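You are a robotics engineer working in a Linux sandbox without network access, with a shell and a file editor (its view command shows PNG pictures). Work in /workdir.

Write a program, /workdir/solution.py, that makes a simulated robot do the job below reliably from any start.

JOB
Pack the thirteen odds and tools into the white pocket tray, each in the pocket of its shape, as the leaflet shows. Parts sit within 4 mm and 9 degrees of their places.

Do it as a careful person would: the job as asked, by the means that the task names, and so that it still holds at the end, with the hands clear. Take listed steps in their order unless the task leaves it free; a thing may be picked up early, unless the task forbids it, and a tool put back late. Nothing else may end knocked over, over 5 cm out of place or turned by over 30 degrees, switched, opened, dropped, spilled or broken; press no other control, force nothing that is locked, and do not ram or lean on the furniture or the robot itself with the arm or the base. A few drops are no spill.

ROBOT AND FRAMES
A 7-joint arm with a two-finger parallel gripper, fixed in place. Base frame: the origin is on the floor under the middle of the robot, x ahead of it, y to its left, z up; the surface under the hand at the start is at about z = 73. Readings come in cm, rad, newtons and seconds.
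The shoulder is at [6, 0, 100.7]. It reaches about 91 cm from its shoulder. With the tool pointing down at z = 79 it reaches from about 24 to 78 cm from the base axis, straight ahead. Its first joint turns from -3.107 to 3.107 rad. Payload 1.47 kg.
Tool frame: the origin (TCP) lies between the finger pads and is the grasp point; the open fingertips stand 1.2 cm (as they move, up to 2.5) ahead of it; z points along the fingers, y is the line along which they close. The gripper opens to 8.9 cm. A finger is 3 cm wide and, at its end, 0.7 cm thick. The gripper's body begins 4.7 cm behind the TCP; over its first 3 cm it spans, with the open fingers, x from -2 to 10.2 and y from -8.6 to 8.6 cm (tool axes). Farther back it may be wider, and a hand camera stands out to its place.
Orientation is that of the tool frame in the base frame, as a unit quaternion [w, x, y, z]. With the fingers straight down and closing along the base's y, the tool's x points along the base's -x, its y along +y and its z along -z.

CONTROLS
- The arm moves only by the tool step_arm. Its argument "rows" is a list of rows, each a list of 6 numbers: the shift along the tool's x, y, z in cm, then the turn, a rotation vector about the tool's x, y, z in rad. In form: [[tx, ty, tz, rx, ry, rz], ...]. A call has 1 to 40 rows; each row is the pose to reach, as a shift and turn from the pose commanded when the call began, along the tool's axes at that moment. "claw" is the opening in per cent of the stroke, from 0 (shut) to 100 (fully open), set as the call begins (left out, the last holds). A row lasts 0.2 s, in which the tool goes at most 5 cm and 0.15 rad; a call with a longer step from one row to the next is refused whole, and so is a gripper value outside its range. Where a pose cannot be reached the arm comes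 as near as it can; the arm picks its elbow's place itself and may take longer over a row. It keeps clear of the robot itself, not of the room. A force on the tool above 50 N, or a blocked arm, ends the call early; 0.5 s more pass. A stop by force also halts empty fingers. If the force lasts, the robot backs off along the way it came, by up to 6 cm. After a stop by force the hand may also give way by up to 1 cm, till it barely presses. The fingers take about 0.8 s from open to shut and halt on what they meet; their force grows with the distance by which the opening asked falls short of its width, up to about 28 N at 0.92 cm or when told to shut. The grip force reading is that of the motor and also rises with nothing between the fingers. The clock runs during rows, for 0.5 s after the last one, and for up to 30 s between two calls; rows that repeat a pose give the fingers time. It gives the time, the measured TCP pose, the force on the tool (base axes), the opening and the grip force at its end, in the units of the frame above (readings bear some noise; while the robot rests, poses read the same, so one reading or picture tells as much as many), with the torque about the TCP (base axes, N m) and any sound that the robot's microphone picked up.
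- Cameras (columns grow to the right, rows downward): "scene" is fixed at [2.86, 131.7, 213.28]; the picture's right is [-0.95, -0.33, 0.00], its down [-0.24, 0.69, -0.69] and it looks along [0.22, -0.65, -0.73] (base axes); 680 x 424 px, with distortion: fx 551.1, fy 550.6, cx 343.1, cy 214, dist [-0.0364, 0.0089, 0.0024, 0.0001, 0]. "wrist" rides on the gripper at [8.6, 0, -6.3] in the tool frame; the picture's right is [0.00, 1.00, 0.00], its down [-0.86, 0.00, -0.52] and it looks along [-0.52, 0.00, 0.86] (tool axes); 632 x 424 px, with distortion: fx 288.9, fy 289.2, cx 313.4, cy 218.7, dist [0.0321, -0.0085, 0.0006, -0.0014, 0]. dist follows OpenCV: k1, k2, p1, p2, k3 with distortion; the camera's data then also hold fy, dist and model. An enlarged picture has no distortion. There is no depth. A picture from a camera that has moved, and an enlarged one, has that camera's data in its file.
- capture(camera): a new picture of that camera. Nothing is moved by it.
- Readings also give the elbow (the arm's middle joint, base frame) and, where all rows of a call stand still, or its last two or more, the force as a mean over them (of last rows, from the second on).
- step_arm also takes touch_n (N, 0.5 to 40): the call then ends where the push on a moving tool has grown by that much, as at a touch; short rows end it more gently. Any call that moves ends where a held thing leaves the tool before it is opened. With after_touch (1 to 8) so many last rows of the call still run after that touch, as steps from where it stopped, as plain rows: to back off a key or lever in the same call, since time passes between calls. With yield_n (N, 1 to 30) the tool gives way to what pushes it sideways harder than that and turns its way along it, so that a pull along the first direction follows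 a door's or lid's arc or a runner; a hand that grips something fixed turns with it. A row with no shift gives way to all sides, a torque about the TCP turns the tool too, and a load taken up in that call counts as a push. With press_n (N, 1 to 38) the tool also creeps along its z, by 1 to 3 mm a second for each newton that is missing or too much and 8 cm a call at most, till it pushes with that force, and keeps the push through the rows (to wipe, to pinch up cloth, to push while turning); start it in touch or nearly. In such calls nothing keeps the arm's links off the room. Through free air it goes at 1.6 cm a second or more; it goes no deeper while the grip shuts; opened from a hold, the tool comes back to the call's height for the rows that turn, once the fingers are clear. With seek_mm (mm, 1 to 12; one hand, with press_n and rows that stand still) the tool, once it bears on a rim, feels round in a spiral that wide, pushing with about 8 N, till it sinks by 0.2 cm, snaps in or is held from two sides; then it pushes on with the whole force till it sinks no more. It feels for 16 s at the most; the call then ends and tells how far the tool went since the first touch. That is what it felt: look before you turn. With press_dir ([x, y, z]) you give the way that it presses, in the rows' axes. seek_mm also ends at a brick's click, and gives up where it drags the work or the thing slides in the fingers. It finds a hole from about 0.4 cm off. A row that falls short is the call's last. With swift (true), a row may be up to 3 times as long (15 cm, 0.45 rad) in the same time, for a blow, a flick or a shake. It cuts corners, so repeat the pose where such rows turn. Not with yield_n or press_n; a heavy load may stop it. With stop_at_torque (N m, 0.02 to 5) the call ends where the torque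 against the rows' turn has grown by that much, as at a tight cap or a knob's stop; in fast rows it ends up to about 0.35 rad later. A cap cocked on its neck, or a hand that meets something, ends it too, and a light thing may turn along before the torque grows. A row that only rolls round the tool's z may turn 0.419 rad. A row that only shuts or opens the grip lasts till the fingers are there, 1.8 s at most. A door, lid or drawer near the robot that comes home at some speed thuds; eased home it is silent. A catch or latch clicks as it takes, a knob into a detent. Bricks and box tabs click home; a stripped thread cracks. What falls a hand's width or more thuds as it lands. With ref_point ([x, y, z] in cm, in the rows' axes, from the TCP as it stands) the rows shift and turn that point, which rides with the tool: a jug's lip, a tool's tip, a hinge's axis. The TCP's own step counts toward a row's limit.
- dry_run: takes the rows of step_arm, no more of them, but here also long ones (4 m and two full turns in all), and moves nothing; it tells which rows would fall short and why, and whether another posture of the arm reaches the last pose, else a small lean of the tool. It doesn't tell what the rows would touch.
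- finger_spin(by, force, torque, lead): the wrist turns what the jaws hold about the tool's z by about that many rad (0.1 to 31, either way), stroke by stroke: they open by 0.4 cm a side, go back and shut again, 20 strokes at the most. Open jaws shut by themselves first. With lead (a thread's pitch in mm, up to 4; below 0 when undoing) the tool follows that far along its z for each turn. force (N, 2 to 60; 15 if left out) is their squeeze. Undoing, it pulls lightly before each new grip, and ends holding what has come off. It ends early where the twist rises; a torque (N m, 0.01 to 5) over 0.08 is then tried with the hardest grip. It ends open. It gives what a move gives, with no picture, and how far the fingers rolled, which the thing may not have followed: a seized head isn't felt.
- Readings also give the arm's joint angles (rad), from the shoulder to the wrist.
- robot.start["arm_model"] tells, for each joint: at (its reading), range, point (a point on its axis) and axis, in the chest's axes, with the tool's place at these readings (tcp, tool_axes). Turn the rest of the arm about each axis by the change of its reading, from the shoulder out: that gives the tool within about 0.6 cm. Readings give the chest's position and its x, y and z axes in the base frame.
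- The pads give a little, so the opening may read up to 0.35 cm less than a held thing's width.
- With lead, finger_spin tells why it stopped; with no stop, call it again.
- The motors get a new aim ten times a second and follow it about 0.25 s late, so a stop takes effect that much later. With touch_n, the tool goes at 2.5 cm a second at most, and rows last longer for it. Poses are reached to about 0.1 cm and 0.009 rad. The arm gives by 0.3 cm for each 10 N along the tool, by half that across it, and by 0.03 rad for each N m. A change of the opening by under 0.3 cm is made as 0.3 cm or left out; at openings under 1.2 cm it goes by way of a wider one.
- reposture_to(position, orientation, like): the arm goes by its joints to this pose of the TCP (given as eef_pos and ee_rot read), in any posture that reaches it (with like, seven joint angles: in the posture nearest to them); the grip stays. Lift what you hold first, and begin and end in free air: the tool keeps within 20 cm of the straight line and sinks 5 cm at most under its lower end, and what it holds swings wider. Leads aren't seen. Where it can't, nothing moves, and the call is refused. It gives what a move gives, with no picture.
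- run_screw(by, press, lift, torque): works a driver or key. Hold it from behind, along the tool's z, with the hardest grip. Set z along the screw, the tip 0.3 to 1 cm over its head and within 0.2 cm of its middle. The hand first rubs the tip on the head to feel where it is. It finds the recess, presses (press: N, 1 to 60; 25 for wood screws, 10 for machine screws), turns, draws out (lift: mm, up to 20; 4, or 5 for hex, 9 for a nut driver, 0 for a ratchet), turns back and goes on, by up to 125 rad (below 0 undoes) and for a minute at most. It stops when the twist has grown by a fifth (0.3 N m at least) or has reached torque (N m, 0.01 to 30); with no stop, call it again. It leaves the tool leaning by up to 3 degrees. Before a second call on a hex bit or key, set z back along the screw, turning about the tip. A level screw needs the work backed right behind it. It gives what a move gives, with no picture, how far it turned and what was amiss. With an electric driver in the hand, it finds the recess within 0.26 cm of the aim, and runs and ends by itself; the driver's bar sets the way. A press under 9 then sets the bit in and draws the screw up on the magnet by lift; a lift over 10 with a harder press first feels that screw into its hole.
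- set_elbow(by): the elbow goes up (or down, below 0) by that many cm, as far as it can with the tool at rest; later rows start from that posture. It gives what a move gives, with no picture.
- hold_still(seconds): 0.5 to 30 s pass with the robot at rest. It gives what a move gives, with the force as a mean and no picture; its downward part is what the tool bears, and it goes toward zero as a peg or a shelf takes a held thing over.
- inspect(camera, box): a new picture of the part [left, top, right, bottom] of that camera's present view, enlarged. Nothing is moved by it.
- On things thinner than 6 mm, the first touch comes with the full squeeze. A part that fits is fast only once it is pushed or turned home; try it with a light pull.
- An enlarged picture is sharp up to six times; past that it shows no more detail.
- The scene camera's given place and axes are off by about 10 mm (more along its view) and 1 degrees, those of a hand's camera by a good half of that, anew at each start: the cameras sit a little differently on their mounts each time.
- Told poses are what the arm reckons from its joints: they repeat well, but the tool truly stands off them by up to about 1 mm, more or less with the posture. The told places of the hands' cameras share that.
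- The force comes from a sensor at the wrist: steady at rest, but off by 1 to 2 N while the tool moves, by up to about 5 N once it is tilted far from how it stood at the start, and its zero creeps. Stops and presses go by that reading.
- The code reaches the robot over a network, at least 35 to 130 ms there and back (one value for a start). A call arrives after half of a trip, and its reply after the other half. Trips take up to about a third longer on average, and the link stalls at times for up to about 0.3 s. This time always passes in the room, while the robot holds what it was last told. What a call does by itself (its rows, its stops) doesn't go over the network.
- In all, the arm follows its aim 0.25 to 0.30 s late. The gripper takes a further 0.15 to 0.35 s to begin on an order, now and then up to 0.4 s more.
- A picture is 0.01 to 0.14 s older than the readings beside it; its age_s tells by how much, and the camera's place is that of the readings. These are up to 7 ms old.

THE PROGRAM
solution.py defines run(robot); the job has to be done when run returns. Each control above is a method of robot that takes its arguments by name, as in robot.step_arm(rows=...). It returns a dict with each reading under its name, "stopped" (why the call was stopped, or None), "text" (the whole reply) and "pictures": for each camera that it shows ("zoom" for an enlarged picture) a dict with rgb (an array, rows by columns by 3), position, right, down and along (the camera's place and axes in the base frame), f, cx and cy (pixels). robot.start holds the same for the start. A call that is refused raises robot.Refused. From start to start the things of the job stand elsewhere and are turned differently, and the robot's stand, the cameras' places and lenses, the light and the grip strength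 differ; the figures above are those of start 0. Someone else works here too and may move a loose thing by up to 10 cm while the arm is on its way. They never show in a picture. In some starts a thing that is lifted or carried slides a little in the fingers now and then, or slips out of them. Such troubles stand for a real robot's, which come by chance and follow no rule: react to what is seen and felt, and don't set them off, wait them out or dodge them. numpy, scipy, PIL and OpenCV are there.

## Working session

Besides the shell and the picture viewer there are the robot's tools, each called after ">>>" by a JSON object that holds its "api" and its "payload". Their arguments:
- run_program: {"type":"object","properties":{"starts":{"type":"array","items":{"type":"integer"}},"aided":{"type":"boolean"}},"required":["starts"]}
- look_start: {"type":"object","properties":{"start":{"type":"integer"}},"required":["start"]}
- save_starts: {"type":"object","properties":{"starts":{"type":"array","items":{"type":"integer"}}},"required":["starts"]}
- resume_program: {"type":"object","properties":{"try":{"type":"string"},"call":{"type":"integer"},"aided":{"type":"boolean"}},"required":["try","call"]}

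Start 0 reads:
clock: 0.0
eef_pos: [35.64, 12.95, 97.8]
ee_rot: [0.0, -0.001, 1.0, 0.001]
force: [0.0, 0.0, 0.0]
wrist_torque: [0.0, 0.0, 0.0]
opening: 8.9
grip_force: 0.0
joint angles: [0.977, -0.585, -0.482, 2.478, -0.276, 1.206, -2.477]
elbow: [1.1, -11.6, 127.71]
chest position: [-0.02, -0.01, 100.68]
chest axes: [[1.0, 0.0004, 0.0], [-0.0004, 1.0, 0.0], [0.0, 0.0, 1.0]]
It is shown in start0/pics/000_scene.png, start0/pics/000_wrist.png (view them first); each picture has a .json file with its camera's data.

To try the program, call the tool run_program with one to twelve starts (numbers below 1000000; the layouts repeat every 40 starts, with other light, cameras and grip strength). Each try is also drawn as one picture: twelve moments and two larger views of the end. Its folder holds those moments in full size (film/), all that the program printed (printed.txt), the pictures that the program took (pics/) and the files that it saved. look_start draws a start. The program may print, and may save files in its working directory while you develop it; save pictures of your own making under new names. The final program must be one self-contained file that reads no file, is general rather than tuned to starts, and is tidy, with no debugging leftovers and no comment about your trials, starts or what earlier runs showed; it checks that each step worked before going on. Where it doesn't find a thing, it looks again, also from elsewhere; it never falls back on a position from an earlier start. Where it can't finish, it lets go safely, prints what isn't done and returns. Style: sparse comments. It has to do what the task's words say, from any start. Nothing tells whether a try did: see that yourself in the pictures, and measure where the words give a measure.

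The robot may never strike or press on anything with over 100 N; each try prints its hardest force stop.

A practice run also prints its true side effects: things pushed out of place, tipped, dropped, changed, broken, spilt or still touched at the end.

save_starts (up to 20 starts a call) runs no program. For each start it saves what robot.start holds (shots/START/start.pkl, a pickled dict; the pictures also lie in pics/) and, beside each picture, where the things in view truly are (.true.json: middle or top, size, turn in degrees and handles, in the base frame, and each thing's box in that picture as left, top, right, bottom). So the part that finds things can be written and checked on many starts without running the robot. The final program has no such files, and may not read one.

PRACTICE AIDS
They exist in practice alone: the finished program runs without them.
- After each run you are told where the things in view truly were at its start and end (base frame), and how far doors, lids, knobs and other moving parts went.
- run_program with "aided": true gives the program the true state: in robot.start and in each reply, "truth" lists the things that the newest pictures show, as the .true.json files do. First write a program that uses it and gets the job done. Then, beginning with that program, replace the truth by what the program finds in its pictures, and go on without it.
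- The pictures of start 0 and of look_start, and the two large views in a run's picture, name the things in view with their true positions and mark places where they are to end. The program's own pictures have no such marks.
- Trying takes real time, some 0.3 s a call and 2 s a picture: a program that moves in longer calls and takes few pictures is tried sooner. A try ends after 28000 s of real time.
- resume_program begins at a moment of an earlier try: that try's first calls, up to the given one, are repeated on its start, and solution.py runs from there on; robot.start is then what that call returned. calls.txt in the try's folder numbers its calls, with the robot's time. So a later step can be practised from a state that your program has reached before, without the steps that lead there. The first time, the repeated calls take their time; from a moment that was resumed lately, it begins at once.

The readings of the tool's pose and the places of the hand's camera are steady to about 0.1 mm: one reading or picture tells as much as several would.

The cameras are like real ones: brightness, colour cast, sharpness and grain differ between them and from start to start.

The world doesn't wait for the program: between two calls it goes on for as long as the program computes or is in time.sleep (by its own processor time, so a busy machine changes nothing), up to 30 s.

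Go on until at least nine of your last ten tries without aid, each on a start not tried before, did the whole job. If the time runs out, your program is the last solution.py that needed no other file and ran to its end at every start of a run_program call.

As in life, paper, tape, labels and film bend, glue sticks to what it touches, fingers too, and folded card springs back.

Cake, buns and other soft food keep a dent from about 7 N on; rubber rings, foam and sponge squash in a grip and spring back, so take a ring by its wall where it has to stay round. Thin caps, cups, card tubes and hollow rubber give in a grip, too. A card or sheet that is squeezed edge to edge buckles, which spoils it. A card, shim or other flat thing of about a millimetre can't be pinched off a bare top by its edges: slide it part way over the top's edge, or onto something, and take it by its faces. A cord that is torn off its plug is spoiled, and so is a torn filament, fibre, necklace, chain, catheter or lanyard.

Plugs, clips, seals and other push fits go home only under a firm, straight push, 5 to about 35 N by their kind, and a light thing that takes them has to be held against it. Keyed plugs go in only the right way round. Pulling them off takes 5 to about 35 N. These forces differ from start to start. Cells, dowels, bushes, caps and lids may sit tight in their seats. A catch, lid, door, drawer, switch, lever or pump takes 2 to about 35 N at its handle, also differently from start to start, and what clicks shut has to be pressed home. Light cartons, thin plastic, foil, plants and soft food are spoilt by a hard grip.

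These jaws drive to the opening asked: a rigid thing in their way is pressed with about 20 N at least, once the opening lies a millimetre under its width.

```bash
cd /workdir && ls -laR . | head -50 && cat start0/pics/*.json && nproc && free -g && python3 -c "import numpy, scipy, cv2, PIL, sys; print(sys.version, numpy.__version__, scipy.__version__, cv2.__version__, PIL.__version__)"; pip list 2>/dev/null
```

```text
.:
total 16
drwxr-xr-x  4 agent agent 4096 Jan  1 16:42 .
drwxr-xr-x 22 root  root  4096 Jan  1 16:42 ..
drwxr-xr-x  2 agent agent 4096 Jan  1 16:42 pics
drwxr-xr-x  3 agent agent 4096 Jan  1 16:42 start0

./pics:
total 8
drwxr-xr-x 2 agent agent 4096 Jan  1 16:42 .
drwxr-xr-x 4 agent agent 4096 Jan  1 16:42 ..

./start0:
total 12
drwxr-xr-x 3 agent agent 4096 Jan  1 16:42 .
drwxr-xr-x 4 agent agent 4096 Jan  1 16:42 ..
drwxr-xr-x 2 agent agent 4096 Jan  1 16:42 pics

./start0/pics:
total 876
drwxr-xr-x 2 agent agent   4096 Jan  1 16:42 .
drwxr-xr-x 3 agent agent   4096 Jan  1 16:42 ..
-rw-r--r-- 1 agent agent    274 Jan  1  1970 000_scene.json
-rw-r--r-- 1 agent agent 469072 Jan  1  1970 000_scene.png
-rw-r--r-- 1 agent agent    270 Jan  1  1970 000_wrist.json
-rw-r--r-- 1 agent agent 406070 Jan  1  1970 000_wrist.png
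{"position": [2.86, 131.7, 213.28], "right": [-0.9453, -0.3262, 0.0], "down": [-0.2367, 0.6857, -0.6883], "along": [0.2245, -0.6506, -0.7254], "f": 551.1, "cx": 343.1, "cy": 214.0, "fy": 550.6, "dist": [-0.0364, 0.0089, 0.0024, 0.0001, 0], "model": "radial", "age_s": 0.058}{"position": [27.12, 12.95, 104.1], "right": [-0.0012, 1.0, 0.0024], "down": [0.8549, -0.0003, 0.519], "along": [0.519, 0.0026, -0.8549], "f": 288.9, "cx": 313.4, "cy": 218.7, "fy": 289.2, "dist": [0.0321, -0.0085, 0.0006, -0.0014, 0], "model": "radial", "age_s": 0.047}2
               total        used        free      shared  buff/cache   available
Mem:               3           0           3           0           0           3
Swap:              0           0           0
3.13.15 (main, Aug  5 2026, 12:25:43) [GCC 15.3.0] 2.3.5 1.16.1 4.12.0 12.3.0
```

View /workdir/start0/pics/000_scene.png

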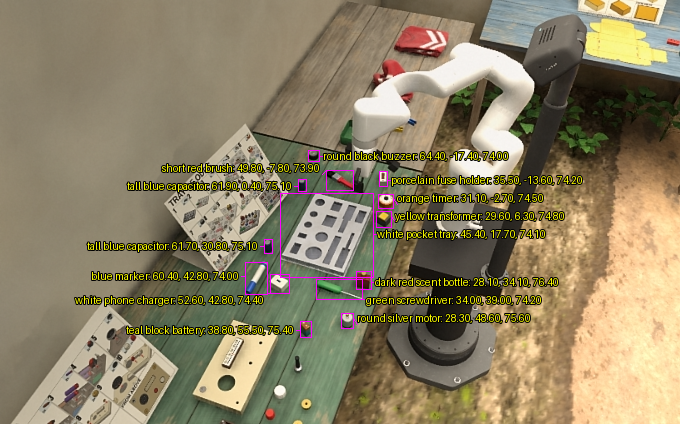

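View /workdir/start0/pics/000_wrist.png

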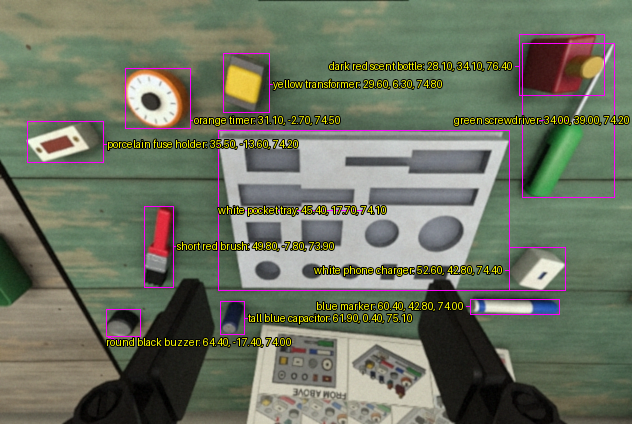

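>>> {"api": "save_starts", "payload": {"starts": [0,1,2,3,4,5,6,7,8,9,10,11,12,13,14,15,16,17,18,19]}}

```text
shots/0: start.pkl, pics/000_scene.true.json, pics/000_wrist.true.json
shots/1: start.pkl, pics/000_scene.true.json, pics/000_wrist.true.json
shots/2: start.pkl, pics/000_scene.true.json, pics/000_wrist.true.json
shots/3: start.pkl, pics/000_scene.true.json, pics/000_wrist.true.json
shots/4: start.pkl, pics/000_scene.true.json, pics/000_wrist.true.json
shots/5: start.pkl, pics/000_scene.true.json, pics/000_wrist.true.json
shots/6: start.pkl, pics/000_scene.true.json, pics/000_wrist.true.json
shots/7: start.pkl, pics/000_scene.true.json, pics/000_wrist.true.json
shots/8: start.pkl, pics/000_scene.true.json, pics/000_wrist.true.json
shots/9: start.pkl, pics/000_scene.true.json, pics/000_wrist.true.json
shots/10: start.pkl, pics/000_scene.true.json, pics/000_wrist.true.json
shots/11: start.pkl, pics/000_scene.true.json, pics/000_wrist.true.json
shots/12: start.pkl, pics/000_scene.true.json, pics/000_wrist.true.json
shots/13: start.pkl, pics/000_scene.true.json, pics/000_wrist.true.json
shots/14: start.pkl, pics/000_scene.true.json, pics/000_wrist.true.json
shots/15: start.pkl, pics/000_scene.true.json, pics/000_wrist.true.json
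shots/16: start.pkl, pics/000_scene.true.json, pics/000_wrist.true.json
shots/17: start.pkl, pics/000_scene.true.json, pics/000_wrist.true.json
shots/18: start.pkl, pics/000_scene.true.json, pics/000_wrist.true.json
shots/19: start.pkl, pics/000_scene.true.json, pics/000_wrist.true.json
```

>>> {"api": "look_start", "payload": {"start": 1}}

```text
clock: 0.0
eef_pos: [45.55, -15.12, 97.4]
ee_rot: [0.0, -0.001, 1.0, 0.0]
force: [0.0, 0.0, 0.0]
wrist_torque: [0.0, 0.0, 0.0]
opening: 8.88
grip_force: 0.1
joint angles: [-0.916, -0.18, 0.52, 2.189, 0.099, 1.112, 2.695]
elbow: [7.6, 2.21, 130.3]
chest position: [-0.0, 0.02, 100.7]
chest axes: [[1.0, 0.0004, 0.0], [-0.0004, 1.0, 0.0], [0.0, 0.0, 1.0]]
pictures: runs/002_start1/pics/000_scene.png, runs/002_start1/pics/000_wrist.png
```

>>> {"api": "save_starts", "payload": {"starts": [20,21,22,23,24,25,26,27,28,29,30,31,32,33,34,35,36,37,38,39]}}

```text
shots/20: start.pkl, pics/000_scene.true.json, pics/000_wrist.true.json
shots/21: start.pkl, pics/000_scene.true.json, pics/000_wrist.true.json
shots/22: start.pkl, pics/000_scene.true.json, pics/000_wrist.true.json
shots/23: start.pkl, pics/000_scene.true.json, pics/000_wrist.true.json
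shots/24: start.pkl, pics/000_scene.true.json, pics/000_wrist.true.json
shots/25: start.pkl, pics/000_scene.true.json, pics/000_wrist.true.json
shots/26: start.pkl, pics/000_scene.true.json, pics/000_wrist.true.json
shots/27: start.pkl, pics/000_scene.true.json, pics/000_wrist.true.json
shots/28: start.pkl, pics/000_scene.true.json, pics/000_wrist.true.json
shots/29: start.pkl, pics/000_scene.true.json, pics/000_wrist.true.json
shots/30: start.pkl, pics/000_scene.true.json, pics/000_wrist.true.json
shots/31: start.pkl, pics/000_scene.true.json, pics/000_wrist.true.json
shots/32: start.pkl, pics/000_scene.true.json, pics/000_wrist.true.json
shots/33: start.pkl, pics/000_scene.true.json, pics/000_wrist.true.json
shots/34: start.pkl, pics/000_scene.true.json, pics/000_wrist.true.json
shots/35: start.pkl, pics/000_scene.true.json, pics/000_wrist.true.json
shots/36: start.pkl, pics/000_scene.true.json, pics/000_wrist.true.json
shots/37: start.pkl, pics/000_scene.true.json, pics/000_wrist.true.json
shots/38: start.pkl, pics/000_scene.true.json, pics/000_wrist.true.json
shots/39: start.pkl, pics/000_scene.true.json, pics/000_wrist.true.json
```

```bash
cd /workdir && ls -R shots/0 runs; cat shots/0/pics/000_scene.true.json; echo; cat shots/0/pics/000_wrist.true.json; python3 -c "
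import pickle
d=pickle.load(open('shots/0/start.pkl','rb'))
for k,v in d.items():
    if k=='pictures':
        for c,p in v.items(): print(c,{a:(b if a!='rgb' else b.shape) for a,b in p.items()})
    else: print(k,v)
"
```

```text
runs:
002_start1

runs/002_start1:
pics

runs/002_start1/pics:
000_scene.json
000_scene.png
000_wrist.json
000_wrist.png

shots/0:
pics
start.pkl

shots/0/pics:
000_scene.json
000_scene.png
000_scene.true.json
000_wrist.json
000_wrist.png
000_wrist.true.json
{"time_s": 0.0, "things": [{"name": "white pocket tray", "centre": [45.4, 17.7, 74.1], "size": [30.8, 21.8, 2.2], "yaw": -90.0, "tilt": 0, "foot_top_z": [73.0, 75.2], "box": [280, 193, 373, 277]}, {"name": "green screwdriver", "centre": [34.0, 39.0, 74.2], "size": [15.0, 2.4, 2.4], "yaw": 176.0, "tilt": 0, "foot_top_z": [73.0, 75.4], "box": [316, 279, 362, 299]}, {"name": "short red brush", "centre": [49.8, -7.8, 73.9], "size": [12.8, 2.6, 1.8], "yaw": -21.0, "tilt": 0, "foot_top_z": [73.0, 74.8], "box": [326, 170, 353, 190]}, {"name": "blue marker", "centre": [60.4, 42.8, 74.0], "size": [12.0, 1.9, 1.9], "yaw": 89.0, "tilt": 0, "foot_top_z": [73.0, 75.0], "box": [245, 262, 267, 294]}, {"name": "porcelain fuse holder", "centre": [35.5, -13.6, 74.2], "size": [5.6, 2.4, 2.4], "yaw": 106.0, "tilt": 0, "foot_top_z": [73.0, 75.4], "box": [379, 171, 387, 186]}, {"name": "orange timer", "centre": [31.1, -2.7, 74.5], "size": [5.2, 5.2, 3.1], "yaw": -97.0, "tilt": 0, "foot_top_z": [73.0, 76.1], "box": [378, 194, 393, 208]}, {"name": "round black buzzer", "centre": [64.4, -17.4, 74.0], "size": [4.0, 4.0, 2.1], "yaw": -176.0, "tilt": 0, "foot_top_z": [73.0, 75.1], "box": [308, 150, 319, 161]}, {"name": "white phone charger", "centre": [52.6, 42.8, 74.4], "size": [4.8, 3.6, 2.8], "yaw": -15.0, "tilt":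 0, "foot_top_z": [73.0, 75.8], "box": [270, 274, 289, 293]}, {"name": "yellow transformer", "centre": [29.6, 6.3, 74.8], "size": [4.0, 3.0, 3.6], "yaw": -19.0, "tilt": 0, "foot_top_z": [73.0, 76.6], "box": [376, 211, 391, 227]}, {"name": "dark red scent bottle", "centre": [28.1, 34.1, 76.4], "size": [4.2, 2.2, 6.8], "yaw": 7.0, "tilt": 0, "foot_top_z": [73.0, 79.8], "box": [356, 271, 371, 289]}, {"name": "teal block battery", "centre": [38.8, 55.5, 75.4], "size": [2.6, 1.7, 4.8], "yaw": -29.0, "tilt": 0, "foot_top_z": [73.0, 77.8], "box": [300, 321, 311, 337]}, {"name": "tall blue capacitor", "centre": [61.7, 30.8, 75.1], "size": [2.5, 2.5, 4.2], "yaw": 82.0, "tilt": 0, "foot_top_z": [73.0, 77.2], "box": [264, 239, 272, 253]}, {"name": "tall blue capacitor", "centre": [61.9, 0.4, 75.1], "size": [2.5, 2.5, 4.2], "yaw": 2.0, "tilt": 0, "foot_top_z": [73.0, 77.2], "box": [298, 179, 306, 191]}, {"name": "round silver motor", "centre": [28.3, 48.6, 75.6], "size": [3.2, 3.2, 5.3], "yaw": 2.0, "tilt": 0, "foot_top_z": [73.0, 78.3], "box": [341, 313, 353, 328]}]}
{"time_s": 0.0, "things": [{"name": "white pocket tray", "centre": [45.4, 17.7, 74.1], "size": [30.8, 21.8, 2.2], "yaw": -90.0, "tilt": 0, "foot_top_z": [73.0, 75.2], "box": [218, 130, 509, 290]}, {"name": "green screwdriver", "centre": [34.0, 39.0, 74.2], "size": [15.0, 2.4, 2.4], "yaw": 176.0, "tilt": 0, "foot_top_z": [73.0, 75.4], "box": [522, 43, 614, 197]}, {"name": "short red brush", "centre": [49.8, -7.8, 73.9], "size": [12.8, 2.6, 1.8], "yaw": -21.0, "tilt": 0, "foot_top_z": [73.0, 74.8], "box": [144, 206, 173, 287]}, {"name": "blue marker", "centre": [60.4, 42.8, 74.0], "size": [12.0, 1.9, 1.9], "yaw": 89.0, "tilt": 0, "foot_top_z": [73.0, 75.0], "box": [470, 299, 559, 314]}, {"name": "porcelain fuse holder",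 "centre": [35.5, -13.6, 74.2], "size": [5.6, 2.4, 2.4], "yaw": 106.0, "tilt": 0, "foot_top_z": [73.0, 75.4], "box": [27, 121, 103, 162]}, {"name": "orange timer", "centre": [31.1, -2.7, 74.5], "size": [5.2, 5.2, 3.1], "yaw": -97.0, "tilt": 0, "foot_top_z": [73.0, 76.1], "box": [125, 68, 190, 128]}, {"name": "round black buzzer", "centre": [64.4, -17.4, 74.0], "size": [4.0, 4.0, 2.1], "yaw": -176.0, "tilt": 0, "foot_top_z": [73.0, 75.1], "box": [106, 309, 140, 336]}, {"name": "white phone charger", "centre": [52.6, 42.8, 74.4], "size": [4.8, 3.6, 2.8], "yaw": -15.0, "tilt": 0, "foot_top_z": [73.0, 75.8], "box": [509, 247, 565, 290]}, {"name": "yellow transformer", "centre": [29.6, 6.3, 74.8], "size": [4.0, 3.0, 3.6], "yaw": -19.0, "tilt": 0, "foot_top_z": [73.0, 76.6], "box": [223, 53, 269, 112]}, {"name": "dark red scent bottle", "centre": [28.1, 34.1, 76.4], "size": [4.2, 2.2, 6.8], "yaw": 7.0, "tilt": 0, "foot_top_z": [73.0, 79.8], "box": [519, 34, 604, 95]}, {"name": "teal block battery", "centre": [38.8, 55.5, 75.4], "size": [2.6, 1.7, 4.8], "yaw": -29.0, "tilt": 0, "foot_top_z": [73.0, 77.8]}, {"name": "tall blue capacitor", "centre": [61.7, 30.8, 75.1], "size": [2.5, 2.5, 4.2], "yaw": 82.0, "tilt": 0, "foot_top_z": [73.0, 77.2]}, {"name": "tall blue capacitor", "centre": [61.9, 0.4, 75.1], "size": [2.5, 2.5, 4.2], "yaw": 2.0, "tilt": 0, "foot_top_z": [73.0, 77.2], "box": [220, 301, 244, 334]}, {"name": "round silver motor", "centre": [28.3, 48.6, 75.6], "size": [3.2, 3.2, 5.3], "yaw": 2.0, "tilt": 0, "foot_top_z": [73.0, 78.3]}]}stopped None
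text clock: 0.0
eef_pos: [35.64, 12.95, 97.8]
ee_rot: [0.0, -0.001, 1.0, 0.001]
force: [0.0, 0.0, 0.0]
wrist_torque: [0.0, 0.0, 0.0]
opening: 8.9
grip_force: 0.0
joint angles: [0.977, -0.585, -0.482, 2.478, -0.276, 1.206, -2.477]
elbow: [1.1, -11.6, 127.71]
chest position: [-0.02, -0.01, 100.68]
chest axes: [[1.0, 0.0004, 0.0], [-0.0004, 1.0, 0.0], [0.0, 0.0, 1.0]]
clock 0.0
eef_pos [35.64, 12.95, 97.8]
ee_rot [0.0, -0.001, 1.0, 0.001]
force [0.0, 0.0, 0.0]
wrist_torque [0.0, 0.0, 0.0]
opening 8.9
grip_force 0.0
joint angles [0.977, -0.585, -0.482, 2.478, -0.276, 1.206, -2.477]
elbow [1.1, -11.6, 127.71]
chest position [-0.02, -0.01, 100.68]
chest axes [[1.0, 0.0004, 0.0], [-0.0004, 1.0, 0.0], [0.0, 0.0, 1.0]]
scene {'position': array([  2.86, 131.7 , 213.28]), 'right': array([-0.9453, -0.3262,  0.    ]), 'down': array([-0.2367,  0.6857, -0.6883]), 'along': array([ 0.2245, -0.6506, -0.7254]), 'f': 551.1, 'cx': 343.1, 'cy': 214.0, 'fy': 550.6, 'dist': array([-0.0364,  0.0089,  0.0024,  0.0001,  0.    ]), 'model': 'radial', 'age_s': 0.058, 'rgb': (424, 680, 3)}
wrist {'position': array([ 27.12,  12.95, 104.1 ]), 'right': array([-0.0012,  1.    ,  0.0024]), 'down': array([ 8.549e-01, -3.000e-04,  5.190e-01]), 'along': array([ 0.519 ,  0.0026, -0.8549]), 'f': 288.9, 'cx': 313.4, 'cy': 218.7, 'fy': 289.2, 'dist': array([ 0.0321, -0.0085,  0.0006, -0.0014,  0.    ]), 'model': 'radial', 'age_s': 0.047, 'rgb': (424, 632, 3)}
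arm_model {'at': [0.97704, -0.58521, -0.48189, 2.47837, -0.27629, 1.20655, -2.47715], 'range': [[-3.05433, 3.05433], [-2.02458, 2.05949], [-3.05433, 3.05433], [-0.05236, 3.15905], [-3.05433, 3.05433], [-1.65806, 3.10669], [-3.05433, 3.05433]], 'point': [[6.0, 0.0, 0.0], [6.0, 0.0, 0.0], [-3.06, -13.41, 24.42], [1.13, -11.56, 26.99], [29.68, 8.21, 21.78], [29.68, 8.21, 21.78], [35.65, 12.92, 12.09]], 'axis': [[0.0, 0.0, 1.0], [-0.8288, 0.5595, 0.0], [-0.3091, -0.4578, 0.8336], [-0.5183, 0.816, 0.256], [0.7345, 0.5781, -0.3555], [-0.6181, 0.7861, 0.0011], [-0.0001, 0.0014, -1.0]], 'slides': [False, False, False, False, False, False, False], 'tcp': [35.65, 12.94, -2.89], 'tool_axes': [[-1.0, -0.002, 0.0001], [-0.002, 1.0, 0.0014], [-0.0001, 0.0014, -1.0]]}
```

View /workdir/runs/002_start1/pics/000_scene.png

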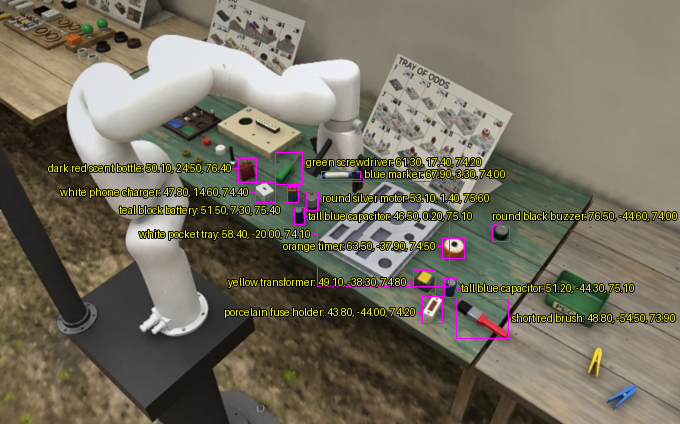

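View /workdir/runs/002_start1/pics/000_wrist.png

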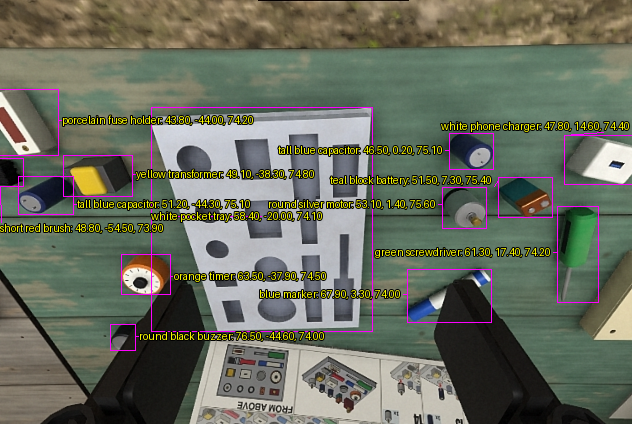

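```bash
cd /workdir && python3 -c "
import json,pickle,collections
import numpy as np
S=collections.defaultdict(list)
for s in range(40):
    T=json.load(open(f'shots/{s}/pics/000_scene.true.json'))['things']
    W=json.load(open(f'shots/{s}/pics/000_wrist.true.json'))['things']
    d=pickle.load(open(f'shots/{s}/start.pkl','rb'))
    t=[x for x in T if 'tray' in x['name']][0]
    P=np.array([x['centre'][:2] for x in T if 'tray' not in x['name']])
    r=np.hypot(*P.T)
    print(s,len(T),len(W),t['centre'],t['size'],t['yaw'],'eef',d['eef_pos'],'r',r.min().round(1),r.max().round(1),'cam',d['pictures']['scene']['position'], d['pictures']['wrist']['f'], d['pictures']['wrist']['rgb'].shape)
    for x in T: S[x['name']].append((tuple(x['size']),x['tilt']))
for k,v in S.items(): print(k,len(v),collections.Counter(v))
"
```

```text
0 14 14 [45.4, 17.7, 74.1] [30.8, 21.8, 2.2] -90.0 eef [35.64, 12.95, 97.8] r 30.3 74.0 cam [  2.86 131.7  213.28] 288.9 (424, 632, 3)
1 14 14 [58.4, -20.0, 74.1] [30.8, 21.8, 2.2] -178.0 eef [45.55, -15.12, 97.4] r 46.5 88.6 cam [-27.98 -75.47 176.47] 288.9 (424, 632, 3)
2 15 15 [45.5, -16.4, 74.1] [30.8, 21.8, 2.2] -90.0 eef [33.17, -41.52, 98.48] r 28.3 87.4 cam [ -8.08  78.99 172.99] 288.9 (424, 632, 3)
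3 14 14 [43.1, 26.5, 74.1] [30.8, 21.8, 2.2] -49.0 eef [45.74, -7.39, 98.87] r 31.8 84.1 cam [-25.02  42.25 144.4 ] 288.9 (424, 632, 3)
4 14 14 [52.6, 34.4, 74.1] [30.8, 21.8, 2.2] -44.0 eef [39.44, 9.49, 107.93] r 42.3 80.2 cam [-16.44  32.71 148.11] 288.9 (424, 632, 3)
5 13 13 [52.1, 26.1, 74.1] [30.8, 21.8, 2.2] -48.0 eef [46.02, -4.99, 101.73] r 41.2 88.9 cam [ 76.95 -37.44 155.57] 288.9 (424, 632, 3)
6 14 14 [34.9, 38.1, 74.1] [30.8, 21.8, 2.2] -48.0 eef [46.36, 26.47, 100.89] r 51.4 92.5 cam [-33.85  59.55 151.66] 288.9 (424, 632, 3)
7 15 15 [53.0, 41.9, 74.1] [30.8, 21.8, 2.2] 125.0 eef [22.16, 33.85, 102.36] r 45.0 81.1 cam [ 65.02 -20.65 164.24] 288.9 (424, 632, 3)
8 14 14 [43.5, 35.0, 74.1] [30.8, 21.8, 2.2] -45.0 eef [28.59, 39.61, 105.36] r 38.1 79.6 cam [ 63.65 -18.88 153.38] 288.9 (424, 632, 3)
9 14 14 [43.6, 35.2, 74.1] [30.8, 21.8, 2.2] -51.0 eef [24.07, 36.65, 106.13] r 37.6 76.3 cam [108.22 -82.54 185.54] 288.9 (424, 632, 3)
10 15 15 [34.3, 37.3, 74.1] [30.8, 21.8, 2.2] 43.0 eef [15.7, 36.09, 97.74] r 42.2 75.4 cam [ 53.18 -30.41 147.81] 288.9 (424, 632, 3)
11 15 15 [47.4, 22.4, 74.1] [30.8, 21.8, 2.2] -48.0 eef [50.72, -16.7, 97.37] r 33.2 90.6 cam [ 93.04 -30.52 141.85] 288.9 (424, 632, 3)
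12 15 15 [40.8, 25.7, 74.1] [30.8, 21.8, 2.2] 42.0 eef [20.42, 32.88, 100.96] r 41.2 78.6 cam [ 56.79 -66.01 172.41] 288.9 (424, 632, 3)
13 14 14 [49.0, 23.3, 74.1] [30.8, 21.8, 2.2] -43.0 eef [36.95, 13.92, 107.89] r 34.0 76.1 cam [-26.12  47.68 142.87] 288.9 (424, 632, 3)
14 16 16 [50.2, 32.3, 74.1] [30.8, 21.8, 2.2] -55.0 eef [11.53, 33.95, 105.97] r 39.5 81.9 cam [ 97.69 -26.22 140.1 ] 288.9 (424, 632, 3)
15 14 14 [43.5, 42.1, 74.1] [30.8, 21.8, 2.2] -45.0 eef [14.19, 34.55, 106.07] r 44.9 88.6 cam [ 69.3  -16.94 155.46] 288.9 (424, 632, 3)
16 14 14 [42.4, 32.0, 74.1] [30.8, 21.8, 2.2] -124.0 eef [46.9, 14.63, 106.17] r 39.2 87.6 cam [-34.2   54.28 193.65] 288.9 (424, 632, 3)
17 13 13 [50.6, 26.9, 74.1] [30.8, 21.8, 2.2] 126.0 eef [45.52, -8.5, 106.87] r 32.9 85.7 cam [ 77.33 -38.78 150.58] 288.9 (424, 632, 3)
18 14 14 [47.0, 31.5, 74.1] [30.8, 21.8, 2.2] -45.0 eef [46.0, -5.42, 103.94] r 39.2 76.1 cam [ 70.45 -22.11 155.99] 288.9 (424, 632, 3)
19 15 15 [44.6, -3.6, 74.1] [30.8, 21.8, 2.2] -88.0 eef [45.76, -7.04, 102.26] r 26.5 80.1 cam [  6.81 -62.87 151.84] 288.9 (424, 632, 3)
20 14 14 [50.6, 35.0, 74.1] [30.8, 21.8, 2.2] -45.0 eef [36.81, 13.34, 107.4] r 42.8 80.1 cam [106.63 -58.63 149.81] 288.9 (424, 632, 3)
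21 16 16 [39.9, 38.4, 74.1] [30.8, 21.8, 2.2] -41.0 eef [4.17, 37.18, 102.46] r 38.2 83.1 cam [ 61.4  -48.13 176.27] 288.9 (424, 632, 3)
22 16 16 [44.7, -10.5, 74.1] [30.8, 21.8, 2.2] -90.0 eef [46.52, 9.83, 98.0] r 28.9 75.1 cam [  1.9  -73.49 133.21] 288.9 (424, 632, 3)
23 15 15 [52.8, 26.0, 74.1] [30.8, 21.8, 2.2] -44.0 eef [32.24, 24.15, 99.6] r 38.4 81.3 cam [ 39.33 -59.58 134.54] 288.9 (424, 632, 3)
24 14 14 [54.6, 32.3, 74.1] [30.8, 21.8, 2.2] 136.0 eef [36.08, 13.57, 99.39] r 38.0 78.6 cam [-65.31  54.21 153.84] 288.9 (424, 632, 3)
25 15 15 [51.8, 22.5, 74.1] [30.8, 21.8, 2.2] -40.0 eef [44.57, 29.33, 100.83] r 37.1 85.5 cam [ 98.94 -66.2  174.14] 288.9 (424, 632, 3)
26 15 15 [50.6, 20.9, 74.1] [30.8, 21.8, 2.2] -45.0 eef [23.84, 27.71, 106.38] r 35.0 84.2 cam [ 85.16 -35.25 144.94] 288.9 (424, 632, 3)
27 15 15 [49.4, 30.9, 74.1] [30.8, 21.8, 2.2] -45.0 eef [39.79, 35.59, 106.47] r 40.1 90.3 cam [ 77.52 -19.63 162.39] 288.9 (424, 632, 3)
28 12 12 [44.7, 26.4, 74.1] [30.8, 21.8, 2.2] -45.0 eef [46.27, 1.91, 97.02] r 32.8 75.2 cam [ 81.2  -88.96 207.49] 288.9 (424, 632, 3)
29 14 14 [51.0, 27.4, 74.1] [30.8, 21.8, 2.2] -42.0 eef [38.18, 8.85, 105.96] r 42.7 88.0 cam [-16.96  56.79 145.74] 288.9 (424, 632, 3)
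30 16 16 [48.1, 25.1, 74.1] [30.8, 21.8, 2.2] -43.0 eef [27.45, 42.4, 97.57] r 34.6 80.0 cam [ 81.56 -46.17 140.55] 288.9 (424, 632, 3)
31 16 16 [45.1, 24.6, 74.1] [30.8, 21.8, 2.2] -41.0 eef [37.35, 37.92, 99.08] r 34.5 86.9 cam [ 81.79 -58.64 169.95] 288.9 (424, 632, 3)
32 14 14 [48.1, 33.7, 74.1] [30.8, 21.8, 2.2] -52.0 eef [40.04, 23.21, 104.64] r 39.1 86.3 cam [ 55.51 -44.86 146.58] 288.9 (424, 632, 3)
33 16 16 [46.6, -4.4, 74.1] [30.8, 21.8, 2.2] 7.0 eef [43.32, 15.1, 103.02] r 26.1 70.5 cam [ -0.41 -67.93 141.73] 288.9 (424, 632, 3)
34 16 16 [46.9, -7.8, 74.1] [30.8, 21.8, 2.2] -99.0 eef [37.02, 13.84, 106.58] r 27.2 78.8 cam [  0.5  -77.93 186.68] 288.9 (424, 632, 3)
35 16 16 [55.9, 7.3, 74.1] [30.8, 21.8, 2.2] -83.0 eef [49.99, -18.7, 97.8] r 37.9 76.4 cam [ 11.21  67.91 146.83] 288.9 (424, 632, 3)
36 14 14 [54.1, 24.4, 74.1] [30.8, 21.8, 2.2] -45.0 eef [45.8, 6.72, 99.2] r 38.9 87.4 cam [-26.24  56.26 135.86] 288.9 (424, 632, 3)
37 14 14 [40.9, 41.1, 74.1] [30.8, 21.8, 2.2] -48.0 eef [42.56, 24.01, 101.81] r 39.2 81.6 cam [-29.    42.31 155.97] 288.9 (424, 632, 3)
38 16 16 [48.5, -7.4, 74.1] [30.8, 21.8, 2.2] -89.0 eef [34.42, 29.12, 100.28] r 29.4 70.8 cam [-11.77 -64.28 139.2 ] 288.9 (424, 632, 3)
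39 16 16 [54.1, 38.5, 74.1] [30.8, 21.8, 2.2] -45.0 eef [12.02, 41.32, 104.01] r 47.1 86.2 cam [ 46.49 -36.96 148.31] 288.9 (424, 632, 3)
white pocket tray 40 Counter({((30.8, 21.8, 2.2), 0): 40})
green screwdriver 39 Counter({((15.0, 2.4, 2.4), 0): 39})
short red brush 40 Counter({((12.8, 2.6, 1.8), 0): 40})
blue marker 40 Counter({((12.0, 1.9, 1.9), 0): 40})
porcelain fuse holder 40 Counter({((5.6, 2.4, 2.4), 0): 40})
orange timer 40 Counter({((5.2, 5.2, 3.1), 0): 40})
round black buzzer 40 Counter({((4.0, 4.0, 2.1), 0): 40})
white phone charger 40 Counter({((4.8, 3.6, 2.8), 0): 40})
yellow transformer 40 Counter({((4.0, 3.0, 3.6), 0): 40})
dark red scent bottle 40 Counter({((4.2, 2.2, 6.8), 0): 40})
teal block battery 40 Counter({((2.6, 1.7, 4.8), 0): 40})
tall blue capacitor 77 Counter({((2.5, 2.5, 4.2), 0): 77})
round silver motor 40 Counter({((3.2, 3.2, 5.3), 0): 40})
peg tin 2 Counter({((12.0, 10.0, 4.0), 0): 2})
stub aerial 14 Counter({((2.3, 2.3, 7.0), 0): 14})
yellow peg 2 Counter({((7.4, 1.9, 1.5), 0): 2})
brass thumb nut 3 Counter({((2.5, 2.5, 1.5), 0): 3})
leaflet 4 Counter({((42.0, 19.3, 26.5), 0): 4})
radio front shell 4 Counter({((24.0, 14.0, 4.4), 0): 4})
white radio knob 1 Counter({((3.2, 3.2, 1.8), 0): 1})
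```

```bash
cd /workdir && mkdir -p dev && python3 -c "
import pickle,cv2,numpy as np
for k in range(0,40,10):
  for cam in ['wrist','scene']:
    ims=[]
    for s in range(k,k+10):
        d=pickle.load(open(f'shots/{s}/start.pkl','rb'))
        im=np.ascontiguousarray(d['pictures'][cam]['rgb'][:,:,::-1])
        im=cv2.resize(im,(632,424))
        cv2.putText(im,str(s),(5,25),0,0.9,(0,255,255),2)
        ims.append(im)
    ims+= [ims[0]*0]*2
    cv2.imwrite(f'dev/{cam}{k}.jpg',np.vstack([np.hstack(ims[i:i+3]) for i in range(0,12,3)]))
"
```

```text
(no output)
```

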